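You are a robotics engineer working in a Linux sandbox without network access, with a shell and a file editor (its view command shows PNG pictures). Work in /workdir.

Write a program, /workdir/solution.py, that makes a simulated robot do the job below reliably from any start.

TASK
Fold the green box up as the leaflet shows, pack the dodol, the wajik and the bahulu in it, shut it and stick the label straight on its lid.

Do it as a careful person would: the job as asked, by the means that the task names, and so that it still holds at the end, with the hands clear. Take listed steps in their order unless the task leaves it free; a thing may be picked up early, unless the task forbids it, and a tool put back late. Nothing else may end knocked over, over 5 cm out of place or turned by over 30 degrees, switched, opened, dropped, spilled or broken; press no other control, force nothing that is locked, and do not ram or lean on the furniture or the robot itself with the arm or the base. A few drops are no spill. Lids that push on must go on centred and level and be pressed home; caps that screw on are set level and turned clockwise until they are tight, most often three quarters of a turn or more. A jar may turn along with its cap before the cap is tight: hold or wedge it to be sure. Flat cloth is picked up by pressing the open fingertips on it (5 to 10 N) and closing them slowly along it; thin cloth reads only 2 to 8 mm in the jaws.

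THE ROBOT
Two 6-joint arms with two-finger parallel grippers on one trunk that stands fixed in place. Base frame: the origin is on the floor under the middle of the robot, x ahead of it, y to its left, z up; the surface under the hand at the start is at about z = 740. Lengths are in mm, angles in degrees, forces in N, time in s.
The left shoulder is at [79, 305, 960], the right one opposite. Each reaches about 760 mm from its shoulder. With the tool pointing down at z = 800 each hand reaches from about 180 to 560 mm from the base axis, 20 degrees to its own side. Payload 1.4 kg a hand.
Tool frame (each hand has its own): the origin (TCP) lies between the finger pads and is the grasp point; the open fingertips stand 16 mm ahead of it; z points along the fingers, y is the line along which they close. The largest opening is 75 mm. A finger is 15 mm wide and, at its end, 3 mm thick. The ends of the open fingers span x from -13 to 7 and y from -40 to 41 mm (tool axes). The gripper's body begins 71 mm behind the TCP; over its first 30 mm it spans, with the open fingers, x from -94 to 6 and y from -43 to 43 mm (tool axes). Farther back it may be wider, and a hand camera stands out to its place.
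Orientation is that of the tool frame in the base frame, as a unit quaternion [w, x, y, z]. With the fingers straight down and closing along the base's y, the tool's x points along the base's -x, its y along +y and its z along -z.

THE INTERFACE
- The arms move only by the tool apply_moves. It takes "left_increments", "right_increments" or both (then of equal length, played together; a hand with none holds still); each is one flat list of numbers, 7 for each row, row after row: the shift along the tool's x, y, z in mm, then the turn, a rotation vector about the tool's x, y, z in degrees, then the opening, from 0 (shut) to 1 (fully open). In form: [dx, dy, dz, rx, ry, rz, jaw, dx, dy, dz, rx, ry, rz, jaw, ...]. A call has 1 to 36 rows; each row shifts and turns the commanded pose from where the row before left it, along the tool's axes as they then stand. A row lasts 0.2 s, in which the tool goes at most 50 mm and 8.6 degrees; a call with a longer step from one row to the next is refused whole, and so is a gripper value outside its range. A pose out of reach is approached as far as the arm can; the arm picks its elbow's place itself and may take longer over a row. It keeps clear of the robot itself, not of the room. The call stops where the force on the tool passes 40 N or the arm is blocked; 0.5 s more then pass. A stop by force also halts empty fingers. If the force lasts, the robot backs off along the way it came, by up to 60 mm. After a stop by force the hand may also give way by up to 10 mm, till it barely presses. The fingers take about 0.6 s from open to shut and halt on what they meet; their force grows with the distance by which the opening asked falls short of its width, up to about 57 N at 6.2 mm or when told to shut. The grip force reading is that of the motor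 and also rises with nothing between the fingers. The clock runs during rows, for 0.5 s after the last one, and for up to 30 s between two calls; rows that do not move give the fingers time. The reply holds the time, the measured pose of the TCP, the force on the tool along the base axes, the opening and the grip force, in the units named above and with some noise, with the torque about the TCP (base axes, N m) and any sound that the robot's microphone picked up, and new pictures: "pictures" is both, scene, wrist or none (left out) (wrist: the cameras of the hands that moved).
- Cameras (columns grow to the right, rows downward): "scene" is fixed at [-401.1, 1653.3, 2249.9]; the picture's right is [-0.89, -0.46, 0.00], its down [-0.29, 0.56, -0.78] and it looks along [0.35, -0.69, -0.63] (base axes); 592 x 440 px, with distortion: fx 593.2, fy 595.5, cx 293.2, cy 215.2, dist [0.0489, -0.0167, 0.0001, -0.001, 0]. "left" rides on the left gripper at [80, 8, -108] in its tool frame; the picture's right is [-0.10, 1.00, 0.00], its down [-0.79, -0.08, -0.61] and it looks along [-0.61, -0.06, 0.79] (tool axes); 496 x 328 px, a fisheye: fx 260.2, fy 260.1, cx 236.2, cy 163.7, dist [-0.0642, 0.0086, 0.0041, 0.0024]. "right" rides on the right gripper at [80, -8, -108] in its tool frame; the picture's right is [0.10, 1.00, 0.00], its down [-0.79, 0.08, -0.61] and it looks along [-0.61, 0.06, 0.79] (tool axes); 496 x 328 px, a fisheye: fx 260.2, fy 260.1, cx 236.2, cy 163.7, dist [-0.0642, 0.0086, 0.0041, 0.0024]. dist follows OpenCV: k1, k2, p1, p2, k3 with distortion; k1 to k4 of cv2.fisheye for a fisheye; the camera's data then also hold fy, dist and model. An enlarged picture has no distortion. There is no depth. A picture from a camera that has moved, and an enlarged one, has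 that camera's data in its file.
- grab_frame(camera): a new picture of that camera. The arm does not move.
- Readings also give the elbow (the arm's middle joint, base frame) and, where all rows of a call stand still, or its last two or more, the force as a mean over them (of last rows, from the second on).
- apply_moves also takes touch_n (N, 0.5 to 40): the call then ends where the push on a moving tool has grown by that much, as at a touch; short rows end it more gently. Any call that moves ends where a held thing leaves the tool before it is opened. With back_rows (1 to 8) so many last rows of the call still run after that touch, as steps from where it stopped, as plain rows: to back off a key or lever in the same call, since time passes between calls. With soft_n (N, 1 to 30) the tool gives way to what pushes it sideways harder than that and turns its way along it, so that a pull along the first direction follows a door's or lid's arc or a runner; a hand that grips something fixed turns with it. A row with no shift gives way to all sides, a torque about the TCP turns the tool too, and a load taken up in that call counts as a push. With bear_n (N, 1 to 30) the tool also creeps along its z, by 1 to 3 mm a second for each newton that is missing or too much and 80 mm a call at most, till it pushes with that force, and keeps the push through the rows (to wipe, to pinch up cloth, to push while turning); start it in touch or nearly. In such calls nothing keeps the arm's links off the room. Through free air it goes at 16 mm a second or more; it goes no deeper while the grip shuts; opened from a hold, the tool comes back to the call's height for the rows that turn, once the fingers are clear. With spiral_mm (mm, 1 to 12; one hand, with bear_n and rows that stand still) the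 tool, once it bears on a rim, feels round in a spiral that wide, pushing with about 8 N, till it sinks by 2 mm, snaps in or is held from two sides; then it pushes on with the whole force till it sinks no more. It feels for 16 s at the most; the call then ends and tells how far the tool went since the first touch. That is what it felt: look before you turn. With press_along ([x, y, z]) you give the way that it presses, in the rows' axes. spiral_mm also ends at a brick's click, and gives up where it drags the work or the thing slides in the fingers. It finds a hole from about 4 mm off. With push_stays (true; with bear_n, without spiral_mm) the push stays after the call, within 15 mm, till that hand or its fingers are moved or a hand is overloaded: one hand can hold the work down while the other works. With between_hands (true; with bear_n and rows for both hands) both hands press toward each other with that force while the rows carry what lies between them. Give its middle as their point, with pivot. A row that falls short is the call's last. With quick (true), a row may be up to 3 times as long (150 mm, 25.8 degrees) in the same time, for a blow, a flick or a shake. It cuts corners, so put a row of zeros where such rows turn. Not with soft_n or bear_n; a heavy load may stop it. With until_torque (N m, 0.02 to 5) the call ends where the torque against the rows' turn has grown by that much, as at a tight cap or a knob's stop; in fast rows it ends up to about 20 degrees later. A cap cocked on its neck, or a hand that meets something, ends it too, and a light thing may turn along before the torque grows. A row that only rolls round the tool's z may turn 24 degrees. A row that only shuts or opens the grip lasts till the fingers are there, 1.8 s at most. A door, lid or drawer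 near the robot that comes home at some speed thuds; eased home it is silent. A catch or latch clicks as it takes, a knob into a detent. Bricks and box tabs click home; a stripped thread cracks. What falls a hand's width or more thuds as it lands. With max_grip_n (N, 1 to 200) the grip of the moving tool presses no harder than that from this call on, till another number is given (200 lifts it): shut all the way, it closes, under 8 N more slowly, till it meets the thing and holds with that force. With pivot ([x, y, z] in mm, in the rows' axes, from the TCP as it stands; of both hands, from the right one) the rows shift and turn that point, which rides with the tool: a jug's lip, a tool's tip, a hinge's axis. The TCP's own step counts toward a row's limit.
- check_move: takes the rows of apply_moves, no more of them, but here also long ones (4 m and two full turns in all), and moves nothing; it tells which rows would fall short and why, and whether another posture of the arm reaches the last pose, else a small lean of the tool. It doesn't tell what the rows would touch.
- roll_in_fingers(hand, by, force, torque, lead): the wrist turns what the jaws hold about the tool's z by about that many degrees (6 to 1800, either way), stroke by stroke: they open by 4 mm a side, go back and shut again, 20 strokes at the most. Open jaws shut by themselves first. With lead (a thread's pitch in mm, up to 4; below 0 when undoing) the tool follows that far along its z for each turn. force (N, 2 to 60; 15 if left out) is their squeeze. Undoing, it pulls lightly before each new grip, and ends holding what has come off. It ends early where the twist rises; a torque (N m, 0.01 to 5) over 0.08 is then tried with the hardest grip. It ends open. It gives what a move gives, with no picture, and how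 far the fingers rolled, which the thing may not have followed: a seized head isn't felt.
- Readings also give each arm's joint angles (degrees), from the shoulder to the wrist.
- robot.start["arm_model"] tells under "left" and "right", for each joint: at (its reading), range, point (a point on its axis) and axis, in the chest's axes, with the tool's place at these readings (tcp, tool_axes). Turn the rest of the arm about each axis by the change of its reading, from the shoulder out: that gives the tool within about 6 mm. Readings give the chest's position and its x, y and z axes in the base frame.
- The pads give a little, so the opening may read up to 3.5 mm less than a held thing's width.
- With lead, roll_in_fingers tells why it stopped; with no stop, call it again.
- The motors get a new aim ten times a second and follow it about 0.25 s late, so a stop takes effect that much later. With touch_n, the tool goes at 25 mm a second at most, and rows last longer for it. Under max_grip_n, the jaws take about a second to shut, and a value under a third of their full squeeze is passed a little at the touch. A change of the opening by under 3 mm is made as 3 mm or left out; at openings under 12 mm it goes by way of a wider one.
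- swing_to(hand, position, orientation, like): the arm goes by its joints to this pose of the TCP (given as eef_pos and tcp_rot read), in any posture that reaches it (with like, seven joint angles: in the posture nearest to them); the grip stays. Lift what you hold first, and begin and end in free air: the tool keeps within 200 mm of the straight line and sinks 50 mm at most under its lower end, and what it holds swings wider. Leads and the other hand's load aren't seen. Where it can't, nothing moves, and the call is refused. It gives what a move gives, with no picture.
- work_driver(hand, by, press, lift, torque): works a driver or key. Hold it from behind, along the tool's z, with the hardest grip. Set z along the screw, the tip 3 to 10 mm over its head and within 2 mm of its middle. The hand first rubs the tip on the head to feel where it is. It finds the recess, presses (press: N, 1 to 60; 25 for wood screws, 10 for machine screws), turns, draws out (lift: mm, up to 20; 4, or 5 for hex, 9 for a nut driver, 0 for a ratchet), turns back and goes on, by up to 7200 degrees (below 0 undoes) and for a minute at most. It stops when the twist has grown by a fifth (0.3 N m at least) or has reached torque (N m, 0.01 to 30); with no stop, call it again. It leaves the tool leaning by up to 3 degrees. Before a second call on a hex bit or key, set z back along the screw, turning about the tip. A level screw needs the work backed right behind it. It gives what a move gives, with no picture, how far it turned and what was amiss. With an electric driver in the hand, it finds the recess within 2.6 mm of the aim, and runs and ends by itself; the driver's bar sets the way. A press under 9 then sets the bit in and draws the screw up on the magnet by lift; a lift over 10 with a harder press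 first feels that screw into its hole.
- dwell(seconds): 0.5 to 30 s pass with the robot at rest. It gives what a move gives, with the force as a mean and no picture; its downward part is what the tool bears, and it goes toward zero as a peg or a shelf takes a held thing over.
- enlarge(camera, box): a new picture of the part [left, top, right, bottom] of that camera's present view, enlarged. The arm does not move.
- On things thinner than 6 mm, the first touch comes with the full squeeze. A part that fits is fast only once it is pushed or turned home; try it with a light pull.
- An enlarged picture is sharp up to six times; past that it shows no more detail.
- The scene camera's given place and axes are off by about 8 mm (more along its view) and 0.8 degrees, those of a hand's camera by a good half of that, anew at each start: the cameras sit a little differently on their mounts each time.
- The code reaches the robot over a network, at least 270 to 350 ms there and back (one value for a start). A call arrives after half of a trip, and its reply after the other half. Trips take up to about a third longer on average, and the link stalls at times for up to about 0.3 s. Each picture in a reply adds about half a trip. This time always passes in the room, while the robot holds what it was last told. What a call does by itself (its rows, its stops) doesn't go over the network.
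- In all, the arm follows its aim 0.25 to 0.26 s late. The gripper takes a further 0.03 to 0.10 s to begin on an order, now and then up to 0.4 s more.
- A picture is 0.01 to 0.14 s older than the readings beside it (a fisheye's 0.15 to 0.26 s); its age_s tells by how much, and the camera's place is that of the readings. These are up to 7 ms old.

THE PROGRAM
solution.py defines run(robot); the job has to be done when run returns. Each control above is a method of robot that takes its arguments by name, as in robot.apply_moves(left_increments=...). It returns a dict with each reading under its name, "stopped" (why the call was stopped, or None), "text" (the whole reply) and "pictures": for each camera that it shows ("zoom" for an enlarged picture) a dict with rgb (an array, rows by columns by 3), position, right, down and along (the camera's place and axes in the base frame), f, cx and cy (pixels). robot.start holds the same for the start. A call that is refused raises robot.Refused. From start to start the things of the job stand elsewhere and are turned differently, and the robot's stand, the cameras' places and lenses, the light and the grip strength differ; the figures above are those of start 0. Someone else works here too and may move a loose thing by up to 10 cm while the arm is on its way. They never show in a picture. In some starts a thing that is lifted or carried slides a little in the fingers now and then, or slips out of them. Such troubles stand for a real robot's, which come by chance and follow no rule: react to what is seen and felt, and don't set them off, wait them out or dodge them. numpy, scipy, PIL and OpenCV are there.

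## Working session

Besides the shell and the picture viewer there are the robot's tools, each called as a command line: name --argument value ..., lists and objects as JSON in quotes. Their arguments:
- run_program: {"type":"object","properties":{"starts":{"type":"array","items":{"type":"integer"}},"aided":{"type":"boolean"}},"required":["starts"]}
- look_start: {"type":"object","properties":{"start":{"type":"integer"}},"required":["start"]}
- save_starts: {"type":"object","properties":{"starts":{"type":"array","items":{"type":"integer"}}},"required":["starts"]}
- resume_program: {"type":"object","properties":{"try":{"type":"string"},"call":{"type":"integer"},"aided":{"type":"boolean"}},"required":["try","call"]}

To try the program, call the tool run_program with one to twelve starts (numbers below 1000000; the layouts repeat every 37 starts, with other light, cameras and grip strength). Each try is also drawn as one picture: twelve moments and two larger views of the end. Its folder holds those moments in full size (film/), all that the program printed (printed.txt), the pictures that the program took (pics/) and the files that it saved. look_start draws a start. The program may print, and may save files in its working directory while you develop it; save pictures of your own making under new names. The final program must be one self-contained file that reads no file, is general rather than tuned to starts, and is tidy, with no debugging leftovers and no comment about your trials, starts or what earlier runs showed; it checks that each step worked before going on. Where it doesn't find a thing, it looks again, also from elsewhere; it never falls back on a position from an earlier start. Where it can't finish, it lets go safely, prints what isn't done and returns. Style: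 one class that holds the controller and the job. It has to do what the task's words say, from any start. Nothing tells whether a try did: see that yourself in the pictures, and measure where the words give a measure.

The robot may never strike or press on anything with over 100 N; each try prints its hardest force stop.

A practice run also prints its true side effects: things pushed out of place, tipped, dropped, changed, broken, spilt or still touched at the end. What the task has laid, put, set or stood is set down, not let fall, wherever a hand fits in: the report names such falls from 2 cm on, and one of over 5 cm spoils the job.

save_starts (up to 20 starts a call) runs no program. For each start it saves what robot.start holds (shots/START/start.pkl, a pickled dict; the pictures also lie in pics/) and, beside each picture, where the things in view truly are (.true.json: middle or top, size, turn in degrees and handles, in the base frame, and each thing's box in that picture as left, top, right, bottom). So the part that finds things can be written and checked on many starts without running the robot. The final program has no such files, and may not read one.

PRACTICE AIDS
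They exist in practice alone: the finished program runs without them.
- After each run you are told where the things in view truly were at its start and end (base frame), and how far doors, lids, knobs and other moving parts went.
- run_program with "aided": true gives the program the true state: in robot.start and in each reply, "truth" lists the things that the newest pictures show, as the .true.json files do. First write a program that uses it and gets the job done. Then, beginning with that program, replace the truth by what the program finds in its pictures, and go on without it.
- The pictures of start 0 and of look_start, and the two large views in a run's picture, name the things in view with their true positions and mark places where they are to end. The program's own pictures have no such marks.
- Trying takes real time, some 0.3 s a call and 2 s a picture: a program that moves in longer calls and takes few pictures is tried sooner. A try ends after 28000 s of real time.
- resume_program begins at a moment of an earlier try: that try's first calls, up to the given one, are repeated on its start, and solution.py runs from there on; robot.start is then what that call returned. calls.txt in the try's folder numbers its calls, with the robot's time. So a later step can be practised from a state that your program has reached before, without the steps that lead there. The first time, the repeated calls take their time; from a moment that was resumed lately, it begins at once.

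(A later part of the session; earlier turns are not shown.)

```bash
cd /workdir; cat src/40_fold.py
```

```text
    # ---------------------------------------------------------------- folding

    @staticmethod
    def set_by(rest, angle, seconds=0):
        """Where a crease rests after it has been held at an angle."""
        slack = YIELD * np.exp(-seconds / CREEP)
        return min(rest, SET_SHARE * (angle + slack)) if angle < -slack else max(rest, SET_SHARE * (angle - slack))

    def moment(self, name, angle, rest=None):
        """The moment (N mm) that holds a crease at an angle."""
        return CREASE * self.panels[name].length * (angle - self.set_by(self.angles[name] if rest is None else rest, angle))

    def flap_angle(self, name):
        return self.angles[name] + (self.angles[name.replace("inner", "top")] if "inner" in name else 0)

    @staticmethod
    def flap_at(name, angle):
        """The crease angles that turn a flap. An inner wall turns about two creases."""
        top = angle ** 3 / 180 ** 2 / 2
        return {name: angle - top, name.replace("inner", "top"): top} if "inner" in name else {name: angle}

    def ears(self, name):
        return [child for child, panel in self.panels.items() if panel.parent == name and "ear" in child]

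    def kin(self, name):
        """The panels that fingers may touch when they take a flap."""
        return [name, self.panels[name].parent, *(ear for ear in self.ears(name) if self.angles[ear] < 20)]

    def lever_step(self, name, top):
        """One finger presses on a flat flap's crease, the other takes its edge, and the hand tips it up."""
        panel, (length, spots) = self.panels[name], FLAPS[name]
        spot, flip, lean = choices(spots, (1, -1), (0, 8, -8))
        crease, x = panel.hinge + panel.axis * spot[:, None] + Z * HALF_CARD, panel.axis * flip[:, None]
        turns = aimed(-Z * cos(lean[:, None]) + x * sin(lean[:, None]), x)
        outward = np.sign(turns[:, :, 1] @ panel.way)
        rest = max(self.flap_angle(name), 0)
        depth = length * sin(rest)

        def on(angle, along, up=0, jaw=None, share=1.0, **more):
            heel = along * (np.exp(1j * np.radians(angle)) if along > 0 else 1)
            span = length * np.exp(1j * np.radians(angle)) - heel
            jaw = jaw or np.sqrt(abs(span) ** 2 - depth ** 2)
            tilt = np.degrees(np.angle(span) - np.arcsin(depth / abs(span))) - 3
            at = np.c_[-6.3 * np.sign(lean), -outward * jaw / 2, 0 * lean]
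            goal = placed(spin(panel.axis, tilt) @ turns, crease + panel.way * heel.real + Z * (heel.imag + up), at)
            return to(goal, jaw=jaw, at=at * (1, share, 1), angles={name: angle}, **more)

        start, share = length * cos(rest) + 6.5 - OPEN, self.random.uniform(0.5, 0.75)
        lift = [on(rest + top * t, min(start + 2.5, -3) * (1 - t)) for t in np.linspace(0, 1, 7)[1:]]
        step = self.step(
            "lever " + name, self.lever, abs(lean) / 1.5, self.kin(name),
            above=[on(rest, start, 50, OPEN)], near=[on(rest, start, 9, OPEN)],
            press=[on(rest, start, 0, OPEN, 0.2, force=-3 * Z, rows=2), to(rows=2),
                   on(rest, start, 0, OPEN, share, force=-LEVER_PRESS * Z, rows=2), on(rest, start + 2.5, share=share, rows=4)],
            lift=lift, leave=[on(rest + top, -6, 0, OPEN, force=0 * Z, rows=2), on(rest + top / 2, -8, 8, OPEN), on(rest + 8, start, 60, OPEN)])
        step.phases["lift"] = [dict(way, jaw=0) for way in [dict(step.phases["press"][-1], rows=2), *lift]]
        step.seconds = 8
        step.after, step.disturbs = {name: self.set_by(rest, rest + top, step.seconds)}, self.ears(name)
        return step

    def lever(self, job):
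        self.begin(job)
        self.play(job, "near")
        self.settle(job.hand)
        self.play(job, "press", max_grip_n=200)
        self.play(job, "lift", max_grip_n=self.random.uniform(9, 12.5))
        self.wait(job.step.seconds)
        self.play(job, "leave", max_grip_n=200)

    def pinch_ways(self, name, spots, leans, angle=90.0, depth=30.0, held=False):
        """Waypoints that close a hand on a raised flap and stand it at an angle; the grip on it; the costs."""
        panel, rest = self.panels[name], self.flap_angle(name)
        length = FLAPS[name][0]
        spot, flip, lean = choices(spots, (1, -1), leans)
        x = panel.axis * flip[:, None]
        turns = aimed(-panel.way * cos(lean[:, None]) + x * sin(lean[:, None]), x)
        outward = -np.sign(turns[:, 2, 1])
        frame = self.folded(self.flap_at(name, angle))[name]

        def at_edge(a, deep, jaw, clear=0, **more):
            edge = carry(self.folded(self.flap_at(name, a))[name], panel.hinge + panel.way * length + panel.axis * spot[:, None])
            at = np.c_[-6.3 * np.sign(lean), outward * (jaw / 2 - clear), 0 * lean]
            goal = placed(frame[:3, :3] @ turns, edge - frame[:3, :3] @ panel.way * deep, at)
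            low = 2 - goal[:, 2, 3] + abs(goal[:, 2, 1]) * jaw / 2 + abs(goal[:, 2, 0]) * 6.3
            return to(goal @ shift(np.outer(np.maximum(low, 0) / goal[:, 2, 2].clip(max=-0.3), Z)), jaw=jaw,
                      angles=self.flap_at(name, a), **more)

        if rest < angle - 22:
            depth = min(depth, length * sin(rest))
            stages = np.linspace(rest, angle, 2 + int((angle - rest) / 11))
            spans = depth / np.tan(np.radians(stages + 90 - angle))
            wide = min(spans[0] + 28, OPEN)
            ways = [at_edge(rest, deep, wide, 12) for deep in (-22, depth)]
            ways += [at_edge(a, depth, np.clip(span + 4, 14, wide - 8), -1.5, force=-PINCH_PRESS * Z, rows=2) for a, span in zip(stages, spans)]
        else:
            slant = depth * np.tan(np.radians(min(rest - angle, 55)))
            ways = [at_edge(rest, deep, 36 + abs(slant), 18 + max(slant, 0)) for deep in (-22, depth)]
        ways += [to(rows=2), at_edge(angle, depth, 0, rows=3), to(force=-PINCH_PRESS * Z * (not held), rows=2)]
        return ways, inv(frame) @ ways[-2]["goal"], abs(lean) / 5 + abs(angle - 90) / 8

    def pinch(self, job):
        h, thick = job.hand, 5 + 8 * ("outer" in job.step.title)
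        self.play(job, "pinch", max_grip_n=200)
        for _ in range(2):
            if self.width(h) > thick:
                self.await_jaws(h)
            if self.width(h) > thick:
                self.move({h: to(jaw=self.width(h) + 8, rows=3)})
                self.settle(h, times=1)
                self.move({h: to(jaw=0, rows=5)})
        if not 0.8 < self.width(h) < thick + 3:
            raise Snag("the flap is not in the fingers")
        planned = self.arms[job.hand].goal
        off = self.where(job.hand)[:3, 3] - planned[:3, 3]
        job.place, job.slip = shift(off * (1, 1, 0)) @ job.place, shift(planned[2, :3] * off[2])

    def letting_go(self, name, grip, angles):
        frame = self.folded(angles)[name]
        along = frame[:3, :3] @ self.panels[name].way
        return [to(frame @ grip, jaw=0, angles=angles, force=0 * Z), to(jaw=34, rows=2), to(shift(along * 55) @ frame @ grip)]

    def fold_step(self, name, peak, seconds, angle):
        """A hand pinches a raised flap and bends it over, against the table."""
        ways, grip, costs = self.pinch_ways(name, FLAPS[name][1], (0, 15, -15, 30, -30, 42, -42), angle)
        rest = self.set_by(self.flap_angle(name), peak - 15 * ("inner" in name), seconds)

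        def at(a):
            angles = self.flap_at(name, a)
            frame = self.folded(angles)[name]
            moment = self.moment(name, angles[name]) * (a > rest)
            hinge = carry(inv(grip), self.panels[name].hinge + self.panels[name].axis * (grip[:, :3, 3] @ self.panels[name].axis)[:, None, None])
            lever = (inv(frame @ grip)[:, :3, :3] @ self.panels[name].way) * -moment / PINCH_PRESS
            return to(frame @ grip, jaw=0, angles=angles, force=-PINCH_PRESS * Z, at=hinge[:, 0] + lever)

        loose = max(min(angle, rest + 35), rest)
        step = self.step(
            f"fold {name} from {angle} to {peak}", self.fold, costs, self.kin(name), above=ways[:1], pinch=ways[1:],
            over=[at(a) for a in np.linspace(angle, peak, 2 + int((peak - angle) / 14))[1:]],
            back=[at(a) for a in np.linspace(peak, loose, 2 + int((peak - loose) / 20))[1:]],
            leave=self.letting_go(name, grip, self.flap_at(name, loose)))
        step.seconds, step.after = seconds, self.flap_at(name, rest)
        step.disturbs = self.ears(name)
        return step

    def fold(self, job):
        self.begin(job)
        self.pinch(job)
        self.play(job, "over")
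        if job.step.seconds:
            self.settle(job.hand, times=1, within=4)
            self.wait(job.step.seconds)
        self.play(job, "back")
        self.play(job, "leave")

    def handles(self):
        """Grips on the standing flaps, by which the box can be slid."""
        steps, flat = [], self.angles["back"] < 70
        for name, cost in (("front", 0), *((h + " inner", 12 * flat) for h in HANDS), ("tuck", 24)):
            rest = self.flap_angle(name)
            if rest < 13 or self.folded()[self.panels[name].line[-2 - ("inner" in name)]][2, 2] < cos(12):
                continue
            extras = {56: 0, 64: 0, 76: 20, 88: 30} if rest < 30 or cost else {90: 0, 70: 0} if rest < 70 else {90: 0}
            for angle, extra in extras.items():
                ways, grip, costs = self.pinch_ways(name, FLAPS[name][1], (0, 17, -17, 32, -32), angle)
                steps.append(self.step("slide by " + name, self.slide, costs + cost + extra + 14 * (rest < 30), self.kin(name),
                                       above=ways[:1], pinch=ways[1:], leave=self.letting_go(name, grip, self.flap_at(name, angle))))
                steps[-1].after = self.flap_at(name, self.set_by(rest, angle, 6))
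        return steps + [self.wall_handle(side) for side in HANDS if self.flap_angle(side + " inner") > 170]

    def wall_handle(self, side, press=PINCH_PRESS):
        y, flip, lean = choices((0, -14, -28), (1, -1), (0, 17, -17, 32, -32))
        x = Y * flip[:, None]
        goals = pose(aimed(-Z * cos(lean[:, None]) + x * sin(lean[:, None]), x), np.c_[0 * y - 95 * SIDE[side], y, 0 * y + 42])
        return self.step(f"slide by {side} outer", self.slide, abs(lean) / 5 + abs(y) / 12, self.side_wall(side),
                         above=[to(shift(0, 0, 48) @ goals, jaw=36)],
                         pinch=[to(goals, force=-press * Z * (press > PINCH_PRESS)), to(rows=2), to(jaw=0, rows=3), to(force=-press * Z, rows=2)],
                         leave=[to(force=0 * Z), to(jaw=34, rows=2), to(shift(0, 0, 55) @ goals)])

    def steadied(self, step, side):
        """Has the other hand hold the box by the far side wall during a step, if that wall stands."""
        if self.flap_angle(OTHER[side] + " inner") > 165:
            step.holders, step.hold = self.wall_handle(OTHER[side], PINCH_HOLD), PINCH_HOLD
        return step

    def side_wall(self, side):
        return [name for name in self.panels if side in name and "wing" not in name]

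    def against(self, name, angles, turns, points):
        """Poses in which shut fingers lie against the outer face of a panel, and how far they had to give way."""
        panel, frame = self.panels[name], self.folded(angles)[name]
        goals = pose(turns, carry(frame, points))
        balls, radii = carry(inv(frame) @ goals, self.fingers[:, :3]), self.fingers[:, 3]
        inside = (balls[..., :2] @ panel.normals.T < panel.limits + radii[:, None]).all(-1)
        depth = np.where(inside, balls[..., 2] + radii, 0).max(-1)
        goals = shift(-frame[:3, 2] * depth[:, None]) @ goals
        goals[:, 2, 3] = np.maximum(goals[:, 2, 3], 8)
        return goals, depth

    def push_step(self, name, peak, seconds):
        """Shut fingers push a standing flap over, while the other hand holds the box."""
        panel, rest = self.panels[name], self.angles[name]
        if "ear" in name:
            radius, spots = 40, (82 * np.sign(panel.outline[0, 1]) * panel.axis[1],)
        else:
            radius, spots = FLAPS[name][0] - 16, FLAPS[name][1]
        turns, tilts = uprights((14, 28, 40, 50))
        k, spot, follow = choices(range(len(turns)), spots, (0, 0.4, 0.8) if "ear" in name else (0,))
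        axis = self.folded()[name][:3, :3] @ panel.axis
        points = (panel.hinge + panel.way * radius + panel.axis * spot[:, None]) * (1, 1, 0)
        after = self.set_by(rest, peak, seconds)
        depths = []

        def at(a, clear=0, up=0, share=None):
            along = (panel.parent == "back" and share is None and not clear) * (90 - self.angles["back"] if name == "lid" else 6 * cos(a))
            angles = {name: a, "back": self.angles["back"] + along}
            goals, depth = self.against(name, angles, spin(axis, follow * (a - peak)) @ turns[k], points)
            normal = self.folded(angles)[name][:3, 2]
            depths.append(depth)
            force = self.moment(name, a) if share is None else self.moment(name, peak) * share
            return to(shift(-unit(normal * (1, 1, 0.01)) * clear) @ goals @ shift(0, 0, -up), jaw=0, angles=angles, force=normal * force / radius)

        start, angles = [at(rest, 18, 55), at(rest, 14)], np.linspace(rest, peak, 10)
        over = [at(a) for a in angles]
        step = self.step(
            "push " + name, self.push, tilts[k] / 5 + np.max(depths, 0) / 3, (name,), True, above=start[:1],
            over=start[1:] + over,
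            leave=[at(after + (peak - after) * t, share=t) for t in (0.66, 0.33, 0)] + [at(after - 4, 8, share=0), at(after - 4, 8, 65, 0)])
        step.holds, step.after = dict(over=seconds), {name: after}
        step.disturbs = [panel.parent, name.split()[0] + " wing"] if "ear" in name else ()
        return step

    def back_step(self, meet):
        """Shut fingers push the back wall over from behind. Until they meet it at an angle, the hand brushes the lid along."""
        panel, rest, peak = self.panels["back"], self.angles["back"], 144
        turns, tilts = uprights((14, 26, 38))
        k, spot = choices(range(len(turns)), (0, 32, -32, 60, -60, 80, -80))
        points = panel.hinge * Y + 48 * Y + X * spot[:, None]
        after, meet = self.set_by(rest, peak, WALL_TIME), max(meet, rest)

        def at(a, share):
            angles = {"back": a, "lid": self.angles["lid"] + max(a - 115, 0) / 6}
            force = self.folded(angles)["back"][:3, 2] * self.moment("back", peak) * share / 30
            return to(self.against("back", angles, turns[k], points)[0], jaw=0, angles=angles, force=force)

        first = at(meet, 0)["goal"]
        balls, radii = self.hand_balls("left", first, 0), self.radii[:len(self.hand)]
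        behind = np.minimum(balls[..., 2] / np.tan(np.radians(rest)), 168 * cos(rest) + 58 * max(cos(rest + self.angles["tuck"]), 0))
        clear = shift(np.outer((FLOOR_Y + behind + (radii + 14) / sin(rest) - balls[..., 1]).max(1), Y)) @ first
        above = to(shift(0, 45 * cos(rest), 45) @ clear, jaw=0, force=0 * Z)
        step = self.step(
            "push back", self.push, tilts[k] / 8 + abs(spot) / 30, ("back", "lid"), True, above=[above],
            over=[to(clear)] + [at(a, (a - 55) / (peak - 55)) for a in np.linspace(meet, peak, 5)],
            leave=[at(a, (a - after) / (peak - after)) for a in np.linspace(peak, meet, 3)[1:]]
            + [to(clear, force=0 * Z, angles={}), dict(above, angles={})])
        step.holds, step.after, step.disturbs = dict(over=WALL_TIME), {"back": after}, ["lid", *self.ears("back")]
        step.hold = 18.0
        for slabs in step.slabs:
            slabs.update({name: (frame, low - 11 * X, high + 11 * X) for name, (frame, low, high) in slabs.items() if "wing" in name})
        return step

    def push(self, job):
        self.begin(job)
        self.hold(job)
        self.bend(job)

    def linked(self, name, grip, angles, rests, press=0.0):
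        """A waypoint for a hand that holds a panel and bends the parallel creases that lead to it."""
        frames, axis = self.folded(angles), self.panels[name].axis
        rests.update({k: self.set_by(rest, angles[k]) for k, rest in rests.items()})
        hinges = np.array([carry(frames[k], self.panels[k].hinge) for k in rests])
        moments = np.array([self.moment(k, angles[k], rest) for k, rest in rests.items()])
        levers, goal = np.cross(axis, hinges[-1] - hinges), frames[name] @ grip
        force = np.linalg.solve(levers.T @ levers + 150 * np.eye(3), levers.T @ (moments - moments[-1]) - 150 * press * Z)
        point = hinges[-1] + np.cross(force, axis) * moments[-1] / max(force @ force, 4) + axis * (goal[:, :3, 3] @ axis)[:, None]
        return to(goal, jaw=0, angles=angles, force=force, at=carry(inv(goal), point[:, None])[:, 0])

    def lift_step(self, slope, peak, last):
        """A hand takes the tuck and draws lid and back wall up by it, like one taut strut."""
        back, lid = self.angles["back"], self.angles["lid"]
        slope = max(slope, back + lid + self.angles["tuck"] - 10)
        ways, grip, costs = self.pinch_ways("tuck", (0, 28, -28, 52, -52), (0, 14, -14, 28, -28, 40, -40), slope - back - lid, 34, True)

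        def at(a, pull):
            angles = {"back": a, "lid": lid + (a - back) / 11 * (pull > 1)}
            angles["tuck"] = np.interp(a, (back, back + 45, peak), (slope, slope + 14, last)) - a - angles["lid"]
            frame = self.folded(angles)["lid"][:3, :3]
            force = frame @ (0, pull * min(a / 60, 1), self.moment("back", a) / 200 * (pull > 1) + 0.2)
            return to(self.folded(angles)["tuck"] @ grip, jaw=0, angles=angles, force=force)

        rest = self.set_by(back, peak)
        leave = [at(a, 1) for a in np.linspace(peak, rest + 8, 4)[1:]]
        step = self.step("lift the lid", self.bend_by_pinch, costs, ("tuck",), True, above=ways[:1], pinch=ways[1:],
                         over=[at(a, 2.5) for a in np.linspace(back, peak, 10)[1:]],
                         leave=leave + self.letting_go("tuck", grip, leave[-1]["angles"]))
        step.holds, step.after, step.disturbs = dict(over=0), {"back": rest - 12}, ["lid", "tuck", *self.ears("back")]
        return step

    def bend_by_pinch(self, job):
        self.begin(job)
        self.hold(job)
        self.pinch(job)
        self.bend(job)

    def raise_step(self, side, slope):
        """A hand pinches an inner wall and stands its outer wall up."""
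        name, outer = side + " inner", side + " outer"
        ways, grip, costs = self.pinch_ways(name, (0, 22, -22), (0, 15, -15, 28, -28, 40, -40))
        fold = self.flap_angle(name)

        def at(a, top):
            return {outer: a, **self.flap_at(name, top - a)}

        rests = {k: self.angles[k] for k in (outer, name)}
        over = [self.linked(name, grip, at(92 * t, 90 + (slope - 90) * t), rests, PINCH_PRESS) for t in np.linspace(0, 1, 8)[1:]]
        rest = self.set_by(0, 92, 4)
        step = self.step(
            "raise " + side, self.bend_by_pinch, costs + (120 - slope) / 3, (name,), True, above=ways[:1], pinch=ways[1:],
            over=over, leave=self.letting_go(name, grip, at(rest + 4, min(rest + fold, slope))))
        step.holds, step.after = dict(over=4), {outer: rest}
        return self.steadied(step, side)

    def roll_step(self, side, lag=None):
        """One finger rolls the inner wall in and the other backs the outer wall. The hand leans along
        the wall so far that its palm then bears on the wall's top and presses the tabs home."""
        name, outer = side + " inner", side + " outer"
        panel, fold, start = self.panels[name], self.flap_angle(name), self.angles[outer]
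        lean, tilt = choices((44, 48, 52), (25, 15) if fold < 85 else (32, 26))
        turns = aimed(-Z * cos(lean[:, None]) + Y * sin(lean[:, None]), -Y)
        spot = Y * (RIDGE_SPOT - turns @ PALM * Y)

        def at(a, bent, radius, jaw, share, push=0, clear=0, up=0, finger=name, **more):
            angles = {outer: a, **self.flap_at(name, bent)}
            frame = self.folded(angles)[finger]
            point = carry(frame, self.panels[finger].hinge * X + panel.way * radius + spot)
            tip = np.array([6.3, SIDE[side] * (jaw / 2 if finger == outer else -jaw / 2 - 2.7 * (a + bent < 170)), 0])
            goal = placed(spin(panel.axis, -tilt * share) @ turns, point + panel.way * clear + Z * up, tip)
            return to(goal, jaw=jaw, angles=angles, at=tip, force=frame[:3, 2] * push, **more)

        def palm(up, jaw, down=0, **more):
            goal = placed(turns, panel.way * 95 + RIDGE_SPOT * Y + Z * (WALL + 5 + up), PALM)
            return to(goal, jaw=jaw, angles={outer: 90, **self.flap_at(name, 180), "front": 90}, at=PALM,
                      force=0.3 * Y * max(down - 10, 0) - Z * down, **more)

        if fold < 85:
            above = at(start, fold, 31, 66, 1, clear=14, up=45)
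            over = [at(start, fold, 31, 66, 1, clear=14), at((start + 84) / 2, fold + 6, 32, 66, 1, 0.6),
                    at(85, max(fold + 12, 58), 35, 66, 1, 1), at(89, max(fold + 16, 74), 39, 66, 1, 1.5), at(90, 92, 43, 62, 1, 1.5)]
        else:
            above = at(start, fold, 49, OPEN, 1, clear=22, up=45, finger=outer)
            over = [at(a, fold, 49, OPEN, 1, push, clear, finger=outer) for a, push, clear in ((start, 0, 22), (start, 1, 0), (72, 1, 0), (88, 1, 0))]
        down = [at(90, bent, radius, jaw, share, push, rows=3)
                for bent, radius, jaw, share, push in ((106, 46, 54, 1, 1.5), (120, 50, 50, 0.5, 2), (135, 54, 45, 0.2, 3), (144, 57, 41, 0, 4))
                if bent > min(fold, 110)]
        step = self.step(
            "roll " + side, self.roll, (lean - 44) / 2 + (tilt.max() - tilt) / 3, self.side_wall(side), True,
            above=[above], over=over, down=down + [to(rows=2)],
            squeeze=[at(90, 154, 54, 31, 0, 3, rows=2), at(90, 165, 50, 20, 0, 3, rows=2), palm(5, 0, 2, rows=5)],
            press=[palm(2, LOOSE, 2, rows=4), palm(0, LOOSE, 8, rows=2), palm(0, LOOSE, RIDGE_PRESS, rows=4)],
            leave=[palm(0, LOOSE, rows=4), palm(4, 30, rows=2), palm(80, 30)])
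        step.palm, step.lag, step.disturbs = palm, lag, ["front", "back", side + " front ear", side + " back ear"]
        step.home = {outer: 90, side + " top": 80, name: 100, **dict.fromkeys(step.disturbs[2:], 90)}
        step.after, *step.mishaps = ({outer: a, side + " top": top, name: bent}
                                     for a, top, bent in ((51, 35, 72), (51, 10, 68), (85, 45, 87), (90, 81, 99)))
        return self.steadied(step, side)

    def roll(self, job):
        h, palm = job.hand, job.step.palm
        self.begin(job)
        self.hold(job)
        self.clicks = 0
        for phase in ("over", "down", "squeeze"):
            self.play(job, phase, max_grip_n=200)
        for _ in range(6):
            if self.width(h) > 9.5:
                wider = max(self.width(h) + 7, 18)
                self.play(job, [palm(0, wider, 3, rows=3), palm(0, wider, 11, rows=3), palm(0, 0, 8, rows=6)])
        if 7 < self.width(h) < 14:
            self.press_tabs(job)
        if self.clicks:
            self.angles.update(job.step.home, front=88, back=88)
            self.unsure = {name: doubt for name, doubt in self.unsure.items() if name not in job.step.home}
            job.step.after = job.step.mishaps = {}
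        self.play(job, "leave")
        self.end(job)

    def press_tabs(self, job):
        """Presses the wall's top down till the tabs stand on the floor and its crease has set. The fingers then close just
        so far that the tabs are over their slots, since a squeeze would bind them, and the palm presses till they click."""
        h, palm, share = job.hand, job.step.palm, 1.0

        def press(jaw, *waits):
            nonlocal share
            for seconds in waits:
                with suppress(Snag):
                    seconds or self.clicks or self.play(job, [palm(0, jaw, SHOVE * share, lag=SHOVE_LAG * share)], quick=True)
                for _ in range(3 * bool(seconds and not self.clicks)):
                    with suppress(Snag):
                        self.play(job, [palm(0, jaw, RIDGE_PRESS * share, lag=LONGEST_LAG * share, rows=4)])
                        self.wait(seconds)
                        break
                    share = max(share - 0.08, 0.76)

        for attempt in range(9):
            jaw, light = SNUG + (0, -0.3, 0.3)[attempt % 3], (13, 9, 16)[attempt % 3]
            self.play(job, [palm(0, LOOSE, 6, rows=5)])
            press(LOOSE, *((10, 0, 6, 0, 6) if attempt % 4 == 0 else (3,)))
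            self.clicks or self.play(job, [palm(0, LOOSE, light, rows=4), palm(0, jaw, light, rows=10)])
            if self.reply[h + "_gripper_force"] < 12 and self.width(h) < SNUG + 0.8:
                press(jaw, 6, 0, 5, 0, 3)
            if self.clicks or (attempt > 3 and self.width(h) > LOOSE + 2):
                return

    def flap_steps(self, name, enough, peak=0, seconds=0):
        """The steps, each with its rank, that bring a flap nearer to standing."""
        angle = self.flap_angle(name)
        if angle > enough:
            return []
        if angle < 13:
            return [(rank, self.lever_step, name, top) for rank, top in ((2, 48), (4, 38), (12, 28))]
        if angle < 38:
            return [(rank, self.fold_step, name, top, seconds * (top == peak), start)
                    for rank, start, top in ((0, 56, peak), (0.5, 56, 95), (2, 66, peak), (2.5, 66, 100), (9, 84, 95))]
        return [(0, self.fold_step, name, peak, seconds, start) for start in (90, 72)] + [(1, self.push_step, name, peak, seconds)]

    def side_steps(self, side):
        """The steps, each with its rank, that bring a side wall on once its ears are in."""
        if self.angles[side + " outer"] > 40:
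            return [(0, self.roll_step, side, LONGEST_LAG + 8), (10, self.roll_step, side)] * int(self.flap_angle(side + " inner") < 170)
        return self.flap_steps(side + " inner", 35, 112) or [(0, self.raise_step, side, slope) for slope in (120, 100)]

    def folding_steps(self):
        """The steps that can come next, each with its rank. There are none once the tray stands."""
        a, steps = self.angles, []
        flat = [side for side in HANDS if a[side + " outer"] < 20]
        if a["back"] < 13:
            steps = [step for name in ("left inner", "right inner", "tuck") for step in self.flap_steps(name, 13)]
            steps += self.flap_steps("front", 78, 142, WALL_TIME)
        if len(flat) == 2:
            if not steps and a["back"] < 32:
                steps = [(0, self.lift_step, 56, 120, 116), (1, self.lift_step, 56, 113, 104), (3, self.lift_step, 64, 113, 104)]
            if not steps and a["back"] < 74 and max(a[ear] for ear in self.ears("back")) < 25:
                steps = [(0, self.back_step, 104), (3, self.back_step, 117)]
            if not steps and max(a[ear] for ear in self.ears("front")) < 25:
                steps = self.flap_steps("front", 76, 142, WALL_TIME)
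        ears = [[f"{side} {end} ear" for end in ("back", "front") if a[f"{side} {end} ear"] < 57] for side in flat]
        steps = steps or [(rank, self.push_step, names[0], peak, 10) for names in ears if names for rank, peak in ((0, 126), (1, 112))]
        begun = [side for side in HANDS if 35 < self.flap_angle(side + " inner") < 170 and side not in flat]
        if not steps and begun and a["back"] < 72 and a["lid"] < 2 and self.failures.get("push lid", 0) < 2:
            steps = [(0, self.push_step, "lid", 20, 6)] + [(10, *step[1:]) for step in self.side_steps(begun[0])]
        steps = steps or [step for side in begun or HANDS for step in self.side_steps(side)]
        return [(rank, make(*args)) for rank, make, *args in steps]

    def advance(self, steps, move=False):
        """Does the best of some steps that can be done. Where there is no good one, or if told to, it moves the box.

        Tells whether a step ran to its end.
        """
        ranked = sorted(((rank + 3 * self.failures.get(step.title, 0), step) for rank, step in steps), key=lambda s: s[0])

        def first(steps):
            return next(filter(None, (self.arrange(step, self.box) for step in steps if not move)), None)

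        safe = self.box_room(self.box[None])[0, -2:].min() > -20
        job = (safe and first(step for rank, step in ranked if rank < 10) or self.shift_for([step for rank, step in steps if rank < 10])
               or first(step for rank, step in ranked))
        if not job:
            self.slack, self.margins = min(self.slack + 4, 32), {title: margin // 2 for title, margin in self.margins.items()}
            raise Snag("no step can be done with the box where it is")
        before, ended = dict(self.angles), not hasattr(job, "way")
        try:
            job.step.run(job)
        except Snag as snag:
            self.recover(snag)
            ended = False
            if "out of reach" in str(snag):
                self.margins[job.step.title] = self.margins.get(job.step.title, 0) + 6
        self.inspect(job.hand, job.step.after, job.step.disturbs, job.step.mishaps)
        if hasattr(job, "way"):
            self.failures = {}
        elif all(abs(self.angles[name] - before[name]) < 3 for name in job.step.after):
            self.failures[job.step.title] = self.failures.get(job.step.title, 0) + 1
        if not hasattr(job, "way"):
            self.slack = 0
        return ended

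    def fold_tray(self):
        steps = self.folding_steps()
        if steps:
            self.advance(steps)
        return not steps
```

```bash
cd /workdir; ./sq.sh 042_start23 170; ./sq.sh 042_start37 170
```

```text
# runs/042_start23/outtxt

96 lever left inner l [363 50 -86] c53 | li=24(24)
127 lever right inner r [363 47 -85] c63 | ri=25(24)
159 lever front l [362 51 -85] c73 | front=7(6)
191 lever front l [363 54 -86] c83 !STOPPED stopped in row 10 (left hand): the force on the tool passed it !SNAG the arm stopped: stopped in row 10 (left hand): the force
212 lever front l [364 56 -85] c95 | front=30(30) lfe=6(0)
244 fold front from 66 to 100 r [363 53 -86] c106 | front=49(49) lfe=6(0)
265 fold front from 90 to 142 l [368 55 -86] c114 | front=83(83)
306 slide by front l [364 61 -85] to [353 96 -53] c122 | front=83(83)
319 lever tuck l [356 97 -54] c128 | tuck=13(15) rfe=-4(-1)
352 lift the lid l [352 93 -53] c140 | back=51(51) lid=0(6) rfe=-4(-1)
386 slide by front l [351 93 -52] to [449 42 -12] c148 | front=82(83) rfe=-4(-1)
415 push back l [446 45 -12] NONE c156 | back=85(84) lid=-4(1) tuck=6(-19) rfe=-4(-1)
480 slide by front l [449 43 -13] to [445 126 -69] c167 NONE | front=83(83) lid=-4(-0) tuck=6(-19)
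521 push left back ear l [441 119 -69] c177 | lbe=72(73)
568 push left front ear l [443 121 -69] c187 | lfe=75(76)
620 push right back ear r [441 119 -69] c198 | rbe=73(75)
660 push right front ear r [442 118 -69] c210 | rfe=75(77) rw=-7(0)
711 fold left inner from 56 to 112 l [441 119 -69] c221 | lfe=72(76) li=50(53) rbe=78(74)
730 raise left l [442 109 -67] c231 | lo=49(87) li=52(46) rbe=79(74)
768 slide by front l [437 109 -66] to [423 102 -34] c244 | front=84(84) li=49(46) rbe=79(74)
793 push lid l [424 108 -34] c252 NONE NONE NONE | back=70(76) lid=2(-1) rbe=78(84)
872 slide by front l [468 27 -14] to [462 50 -38] c272 | front=83(84) back=71(74) lid=4(-1) lbe=70(73) rbe=78(84)
888 slide by front l [459 50 -38] to [475 135 -62] c278 | front=84(84) lid=2(-1) lbe=70(73) rbe=78(84)
910 raise left l [474 134 -63] c286 | front=83(77) lo=50(51) li=45(39)
952 slide by front l [476 134 -61] to [442 108 -29] c300 | front=83(84) lfe=76(80) li=45(39)
978 push lid l [444 111 -30] !STOPPED stopped in row 11 (right hand): the arm was blocked (hand on s !SNAG the arm stopped: stopped in row 11 (right hand): the arm was bl
1007 push lid l [443 113 -30] !STOPPED stopped in row 11 (right hand): the arm was blocked (hand on s !SNAG the arm stopped: stopped in row 11 (right hand): the arm was b
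1037 roll left l [442 113 -31] !STOPPED stopped in row 11 (right hand): the arm was blocked (hand on s !SNAG the arm stopped: stopped in row 11 (right hand): the arm was 
1067 roll left l [441 111 -31] !STOPPED stopped in row 11 (right hand): the arm was blocked (hand on s !SNAG the arm stopped: stopped in row 11 (right hand): the arm was 
1092 roll left l [440 112 -31] !STOPPED stopped in row 11 (right hand): the arm was blocked (hand on s !SNAG the arm stopped: stopped in row 11 (right hand): the arm was 
1117 roll left l [438 112 -32] c363 ~!STOPPED stopped in row 1 (right hand): the arm was blocked (hand on so !STOPPED stopped in row 6 (right hand): the arm was blocked (
1208 roll left l [428 85 -31] c397 ~!SOUND heard click, click | front=89(83) back=86(71)
# runs/042_start37/outtxt

88 lever left inner l [358 127 -136] c43 | li=26(26)
120 lever tuck r [353 127 -134] c53 | tuck=-1(0)
152 lever front l [360 124 -136] c64 | front=24(24)
189 fold front from 56 to 95 l [361 127 -136] c74 | front=24(46)
214 fold front from 90 to 142 r [357 125 -137] c85 | front=84(84)
256 lever tuck r [350 118 -137] c93 | tuck=7(8)
289 lever tuck r [357 121 -138] c103 | front=81(84) tuck=28(29)
318 slide by front l [358 124 -140] to [345 127 -116] c113 | front=83(84)
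331 lever right inner l [341 131 -116] c120 | ri=26(24)
368 slide by front l [341 138 -118] to [325 143 -126] c130 | front=84(84)
387 lift the lid r [326 143 -126] ~!STOPPED right hand out of reach, approached as far as the arm can row  !SNAG the arm stopped: right hand out of reach, approached as f
427 push left back ear l [288 178 -137] !STOPPED stopped in row 10 (right hand): the arm was blocked; the comma !SNAG the arm stopped: stopped in row 10 (right hand): the
527 push back l [276 300 -90] !SNAG the left hand has no free way | back=74(74) tuck=-6(2) lw=73(-56)
549 push right back ear r [274 311 -91] NONE c192 | tuck=-4(2) lbe=-1(-5) lw=-45(-56) ri=25(20) rw=-5(1)
604 push left back ear l [280 301 -92] | tuck=-4(2) lbe=-1(-5) li=51(26) lw=-51(-56) ri=25(20) rw=-5(1) !SNAG the box is not as it was | tuck=-4(2) lbe=-4(-5) li=51(26) l
633 push left back ear l [273 309 -91] c209 | tuck=-4(2) lbe=60(57) li=51(26) ri=25(20) rw=-5(1)
682 push left front ear l [289 301 -98] NONE c221 NONE | front=80(84) tuck=-4(3) lfe=-0(0) li=51(26) lw=-66(-56) ri=25(20) rw=-5(1)
739 push left front ear l [324 280 -108] c235 | front=77(82) tuck=-4(3) lfe=73(13) lo=0(3) ri=25(20) rw=-5(1) | tuck=-4(3) lfe=14(13) lbe=60(57) lw=-61(-56) ri=25(20) rw=
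801 push left front ear l [353 249 -123] | tuck=-4(3) lbe=61(57) lw=-61(-56) ri=25(20) rw=-5(1) c249 | tuck=-4(3) lfe=76(75) lbe=61(57) li=30(26) ri=25(20) rw=-5(1)
858 slide by front l [350 249 -124] to [390 229 -124] c257 | front=82(84) tuck=-4(3) lbe=61(57) li=30(26) ri=25(20) rw=-2(1)
894 push right front ear r [389 229 -124] | tuck=-4(3) lbe=61(57) li=32(26) rbe=78(82) ri=24(20) rw=-2(1) c266 NONE NONE | tuck=-3(3) lbe=21(16) lw=-57(-17) rfe=1(1) rw=-
961 slide by front l [384 197 -100] to [312 176 -124] c280 | front=88(84) tuck=-2(3) lbe=20(16) lw=-57(-17)
982 slide by front l [314 178 -123] to [338 143 -131] c286 | front=88(84) tuck=-1(3) lbe=19(16)
999 lift the lid r [335 143 -131] c295 | back=17(28) lid=-8(1) tuck=-1(7) NONE NONE | back=10(28) lfe=-6(75)
1078 lever tuck r [290 100 -117] c317 NONE NONE | front=12(84) back=7(27) tuck=23(26) lfe=-6(75) lbe=10(16) rbe=77(81) NONE
1143 lever front l [298 106 -119] NONE c335 | front=21(21) back=7(23) lfe=68(64) lbe=10(16) lw=18(-18) rbe=77(81)
1184 slide by left inner l [259 105 -129] to [319 145 -129] c345 | back=12(21) tuck=18(26) lfe=67(64) li=32(28) lw=18(-19) rbe=78(81) ri=25(20)
1208 fold front from 84 to 95 l [303 123 -128] c351 | front=51(40) back=12(24) tuck=20(26) lfe=67(64) li=32(28) lw=-24(-19) ri=25(20)
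1235 fold front from 90 to 142 r [308 118 -129] NONE c359 !STOPPED stopped in row 2 (right hand): the force on the tool passed it !SNAG the arm stopped: stopped in row 2 
1273 lift the lid r [329 116 -138] | back=24(28) tuck=20(26) lbe=13(17) lo=-0(-4) li=24(28) ri=25(18) c372 | back=31(29) lfe=64(61) ri=25(18)
1304 lift the lid r [320 114 -141] c381 | back=32(30) lfe=65(61) ri=25(18)
1330 lift the lid r [318 116 -142] c391 !STOPPED right hand out of reach, approached as far as the arm can row  !SNAG the arm stopped: right hand out of reach, approached
1396 slide by front l [267 231 -161] to [331 162 -137] c408 NONE | front=45(46) lfe=65(60) lbe=13(16) rfe=-1(-11) ri=25(18)
1428 slide by front l [290 162 -178] to [312 137 -154] c416 | front=49(46) back=18(22) lid=14(19) lfe=65(61) lo=-0(-4) rfe=-1(-10) ri=25(18)
1450 lift the lid r [321 120 -157] | front=51(45) back=16(22) lid=12(19) lfe=64(61) lo=-0(-4) rfe=-1(-10) ri=25(19) c425 !SNAG the flap is not in the fingers | back=28(22
1477 lift the lid r [315 122 -156] c435 | back=31(30) lfe=65(61) rfe=-1(-10) ri=25(19)
1504 lift the lid r [314 123 -156] c444 | back=30(30) lfe=66(61) rfe=-1(-10) ri=25(19)
1531 lift the lid r [314 124 -157] c454 !STOPPED right hand out of reach, approached as far as the arm can row  !STOPPED stopped in row 27 (right hand): the arm was block
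1598 slide by left inner l [252 208 -154] to [347 185 -146] ~
1702 slide by front l [347 185 -146] to [342 182 -138] NONE c500 !SNAG the flap is not in the fingers | front=42(43) tuck=14(42) lfe=60(66) li=23(28) rfe=-13(-7) ri=-9(19
1740 lift the lid r [355 101 -142] c510 !SNAG the flap is not in the fingers | back=27(25) tuck=15(42) lfe=62(66) lbe=12(16) li=20(24) rfe=-13(-7)
1773 lift the lid r [352 101 -141] c522 !STOPPED right hand out of reach, approached as far as the arm can row  !SNAG the arm stopped: right hand out of reach, approached
```

```bash
cd /workdir; for s in 8 14 19; do ./sq.sh 042_start$s 130; done
```

```text
# runs/042_start8/outtxt

111 lever left inner l [359 -51 -103] c46 | li=25(26)
147 lever right inner r [357 -48 -102] c56 | ri=24(24)
177 lever front r [358 -44 -103] c66 | front=23(24)
213 fold front from 66 to 100 r [355 -43 -103] ~| front=44(44)
245 fold front from 90 to 142 r [364 -45 -104] c93 | front=84(84)
283 slide by front l [361 -55 -105] to [327 -2 -121] c102 | front=85(84)
302 lever tuck r [337 -10 -121] c109 | tuck=23(24) lfe=-5(-1)
340 slide by front l [338 -10 -122] to [322 14 -130] c119 | front=84(84)
358 lift the lid r [330 8 -130] ~| back=52(51) !SNAG NOSTEP
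413 push back r [328 7 -130] c143 | back=82(82) rbe=1(-8)
462 push left back ear l [319 14 -135] c154 | lbe=76(74)
518 push left front ear l [319 17 -134] c165 | lfe=74(74)
572 slide by front l [318 18 -135] to [400 59 -143] c176 | front=83(84)
594 push right back ear r [397 58 -143] c185 | rbe=65(66)
648 push right front ear r [397 54 -143] c196 | front=81(90) rfe=79(82)
693 fold left inner from 66 to 112 l [399 54 -143] ~| front=83(90) lfe=77(73) li=53(52)
719 raise left l [393 49 -143] c218 | lo=49(50) li=48(41) rfe=79(82)
761 slide by front l [392 51 -142] to [391 49 -134] c232 | front=84(83) lfe=74(80) li=48(41)
777 roll left l [390 50 -135] c240 ~!STOPPED stopped in row 8 (left hand): the held thing left the tool; th !SOUND heard click, cl
865 slide by front r [394 52 -136] to [434 32 -136] c270 | front=90(90)
885 fold right inner from 84 to 95 l [432 33 -136] ~| ri=43(41)
911 raise right r [446 47 -137] c289 | rbe=64(90) ro=48(90) ri=40(35)
955 roll right r [444 49 -137] c303 !STOPPED stopped in row 1 (right hand): the arm was blocked; the comman !STOPPED stopped in ro
1094 put the dodol l [445 48 -137] c367
1138 put the wajik l [444 50 -137] c395
1163 make room l [446 48 -137] c408
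1207 put the bahulu l [448 51 -137] c432
1228 slide by front l [447 52 -137] to [486 -8 -97] c443 | front=92(91)
1242 bend left wing at -18 l [481 -2 -98] c451 | lw=85(87)
1292 slide by front r [481 -2 -97] to [441 -2 -97] c464 | front=89(89)
1312 bend right wing at -18 r [449 -6 -98] c473 | tuck=6(3) rw=91(92)
1358 slide by front r [445 -9 -98] to [426 -9 -114] c485 | front=90(89)
1380 fold the tuck r [431 -10 -115] NONE c492 | lid=4(-1) tuck=53(55)
1427 slide by front r [433 -12 -115] to [413 27 -123] c501 | front=90(90)
1450 slide by front r [420 26 -123] to [400 27 -131] c508 | front=88(90)
1466 slide by front r [407 23 -131] to [407 43 -131] c514 | front=90(90)
1482 slide by front r [410 40 -132] to [390 40 -132] c520 | front=90(90)
1498 slide by front r [394 39 -132] to [394 19 -124] c527 | front=89(90)
1518 shut the lid r [391 24 -123] c534 | lid=67(66)
1554 press the lid home l [390 23 -125] c555 | lid=92(91) tuck=107(88)
1611 lay the label r [388 25 -124] c580 !STOPPED right hand out of reach, approached as far as the arm can row  !SNAG the arm stop
1650 press the label on l [395 16 -125] c601 | front=86(89) lid=98(91) tuck=107(88) !ALL DONE
# runs/042_start14/outtxt

94 lever left inner l [284 -21 -117] c44 | li=27(26)
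126 lever tuck r [281 -22 -116] c54 | tuck=9(10)
158 lever tuck r [283 -27 -116] c64 | tuck=30(31)
187 lever front r [281 -27 -116] c74 | front=14(16)
223 fold front from 84 to 95 l [287 -37 -116] c86 !SNAG the flap is not in the fingers | front=20(18)
242 fold front from 84 to 95 l [295 -39 -117] ~!STOPPED stopped in row 6 (left hand): the held thing left the tool; th c94 !SNAG t
258 fold front from 56 to 95 l [333 -64 -120] ~| front=43(44)
279 fold front from 90 to 142 r [333 -67 -121] ~!STOPPED stopped in row 2 (right hand): the held thing left the tool; t c115 | fro
324 slide by front l [331 -74 -122] to [303 -1 -90] c125 | front=83(83) lfe=-4(-1)
346 lever right inner r [308 -2 -90] c132 | lfe=-4(-1) ri=26(26)
380 slide by front l [304 -4 -91] to [288 -25 -67] c143 | front=83(83) lfe=-4(-1)
401 lift the lid l [291 -24 -67] ~| back=52(115) lfe=-4(-1)
434 slide by front r [292 -28 -66] to [316 -55 -50] c160 | front=82(83) lfe=-4(-1) lbe=-4(1)
457 slide by front l [312 -55 -51] to [312 -15 -51] c167 | front=83(83) lbe=-4(1)
483 slide by front l [315 -19 -50] to [295 0 -50] c173 | front=83(83) lbe=-4(1)
505 slide by front l [299 -2 -50] to [299 17 -50] c179 | front=82(83) lbe=-4(1)
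525 slide by front l [301 15 -50] to [304 51 -42] c185 | front=82(83) lbe=-4(1)
546 push back l [305 47 -43] c193 | back=88(87) lbe=-4(1)
608 push right back ear r [302 46 -43] c204 | back=95(77) lbe=-5(1) rbe=66(76)
665 push right front ear r [300 46 -43] c217 | lbe=-13(1) rfe=39(54) rbe=67(76)
722 push right front ear r [298 39 -45] c232 | rfe=71(73) rw=-3(1)
768 slide by front l [299 38 -45] to [358 21 -93] c242 | front=82(83) rw=-2(1)
793 push left back ear l [357 15 -94] c250 | lbe=79(78)
839 push left front ear l [357 16 -93] c261 | lfe=-1(73) lw=-5(1)
889 push left front ear l [357 16 -93] c274 | lfe=72(75) lbe=74(78)
939 fold left inner from 56 to 112 l [358 16 -93] ~| lfe=70(75) li=51(52) rfe=69(73) rbe=79(76)
968 raise left l [357 14 -91] c296 | lbe=77(92) lo=48(50) rfe=69(73) rbe=80(76)
1002 roll left l [356 15 -90] c310 ~!STOPPED stopped in row 7 (left hand): the held thing left the tool; th !SOUND heard click, cl
1098 fold right inner from 66 to 112 r [360 15 -89] ~!STOPPED stopped in row 8 (right hand): the held thing left the tool; t c345 
1125 slide by front l [356 15 -90] to [416 15 -114] c357 | front=93(91) rfe=69(72)
1149 raise right r [411 15 -114] c366 | rbe=73(90) ro=48(90) ri=46(42)
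1191 roll right r [409 13 -114] c381 ~!SOUND heard click, click !TRAY DONE
1296 put the dodol l [409 8 -113] c424
1347 put the wajik l [410 9 -114] c452
1372 make room r [410 8 -114] c466
1429 put the bahulu l [409 7 -114] NONE c492
1471 put the bahulu l [411 7 -114] c519
1494 slide by front r [411 5 -114] to [431 -14 -98] c531 | front=92(91)
1516 bend left wing at -18 l [423 -13 -98] c540 | lw=94(95)
1567 bend right wing at -18 r [423 -10 -98] c554 | tuck=10(6) rw=90(92)
1613 slide by front r [422 -8 -98] to [422 -8 -122] c567 | front=92(90) tuck=10(6)
1634 fold the tuck r [423 -7 -121] c573 | tuck=56(55)
1682 shut the lid r [424 -8 -120] c583 | lid=47(45)
1717 shut the lid r [417 -5 -122] c602 | lid=91(91)
1800 lay the label l [420 -8 -124] c641
1828 press the label on r [421 -9 -124] c656 !ALL DONE
# runs/042_start19/outtxt

88 lever left inner l [330 125 -105] c45 | li=25(26)
119 lever right inner l [329 123 -105] c56 | ri=24(24)
156 lever front l [330 128 -106] c66 | front=22(23)
188 fold front from 84 to 95 l [328 129 -105] !STOPPED stopped in row 11 (left hand): the force on the tool passed it !SNAG the ar
199 fold front from 66 to 100 l [339 128 -107] ~| front=48(48)
227 fold front from 90 to 142 r [351 123 -107] c96 | front=83(84)
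266 slide by front l [351 109 -108] to [372 116 -148] c106 | front=84(84)
289 lever tuck r [375 111 -148] c112 | tuck=22(23) lfe=-5(-1)
322 lift the lid r [373 110 -149] ~| back=51(50)
364 slide by front l [369 113 -152] to [433 95 -160] c134 | front=83(84) lfe=-3(1)
391 push back r [431 101 -160] NONE c144 | back=85(86) lfe=-2(1) lbe=-1(-9) rbe=-0(-9)
457 push right back ear r [434 100 -159] c157 | back=78(86) lfe=-2(1) rbe=69(73)
505 push right front ear r [434 104 -158] !STOPPED left hand out of reach, approached as far as the arm can row 9 !SNAG the arm st
531 push right front ear r [434 103 -159] !STOPPED left hand out of reach, approached as far as the arm can row 1 !SNAG the arm st
558 push right front ear r [435 103 -159] !STOPPED left hand out of reach, approached as far as the arm can row 7 !SNAG the arm st
585 push right front ear r [434 103 -159] c196 | front=81(84) rfe=74(77) rbe=68(73) rw=6(1)
627 slide by front l [436 103 -159] to [371 79 -127] c206 | front=85(84) rw=5(1)
658 push left back ear l [372 83 -126] c214 | lbe=79(78)
711 push left front ear l [370 84 -126] c225 | lfe=71(72) lw=-10(0)
758 fold left inner from 56 to 112 l [373 84 -126] ~| li=51(52) lw=-8(0) rfe=73(77) rbe=77(73)
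779 raise left l [361 73 -126] c247 | front=76(81) lbe=77(92) lo=48(50) li=53(48) lw=-6(0) rbe=77(73)
816 roll left l [359 75 -125] c261 ~!STOPPED stopped in row 1 (left hand): the arm was blocked (hand on som !STOPPED stopped in ro
964 slide by front r [369 76 -124] to [409 36 -124] c315 | front=91(91) lw=-6(0)
983 fold right inner from 84 to 95 r [406 38 -124] ~| lw=-6(0) ri=40(39)
1002 slide by front r [398 41 -125] to [438 81 -125] c330 | front=91(91) lw=-5(0)
1020 raise right r [438 84 -125] c338 !SNAG the flap is not in the fingers | ro=-5(0) ri=38(30)
1051 raise right r [435 83 -122] c350 | rbe=70(90) ro=45(90) ri=37(32)
1085 roll right r [427 80 -123] c365 !STOPPED stopped in row 1 (right hand): the arm was blocked; the comman !STOPPED stopped in r
1190 put the dodol l [424 76 -122] c406
1244 put the wajik l [426 76 -122] c433
1266 make room l [426 78 -122] c446
1316 put the bahulu l [427 78 -122] c471
1338 slide by front r [428 78 -123] to [448 57 -91] c483 | front=90(91)
1362 bend left wing at -18 l [439 62 -91] c493 | lw=89(91)
1414 slide by front r [438 60 -90] to [438 60 -98] c505 | front=90(90)
1430 bend right wing at -18 r [439 59 -97] c513 | rw=90(92)
1479 slide by front r [437 62 -98] to [417 82 -114] c525 | front=89(90)
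1498 fold the tuck r [423 79 -115] c532 | tuck=52(54)
1545 slide by front r [426 78 -115] to [406 19 -123] c541 | front=96(90)
1570 slide by front r [413 18 -123] to [393 38 -123] c550 | front=92(89)
1585 shut the lid r [399 35 -123] c556 | lid=91(91) tuck=98(88)
1666 lay the label r [398 35 -125] c591 | tuck=98(88)
1698 press the label on l [397 36 -125] c606 | tuck=98(88) !ALL DONE
```

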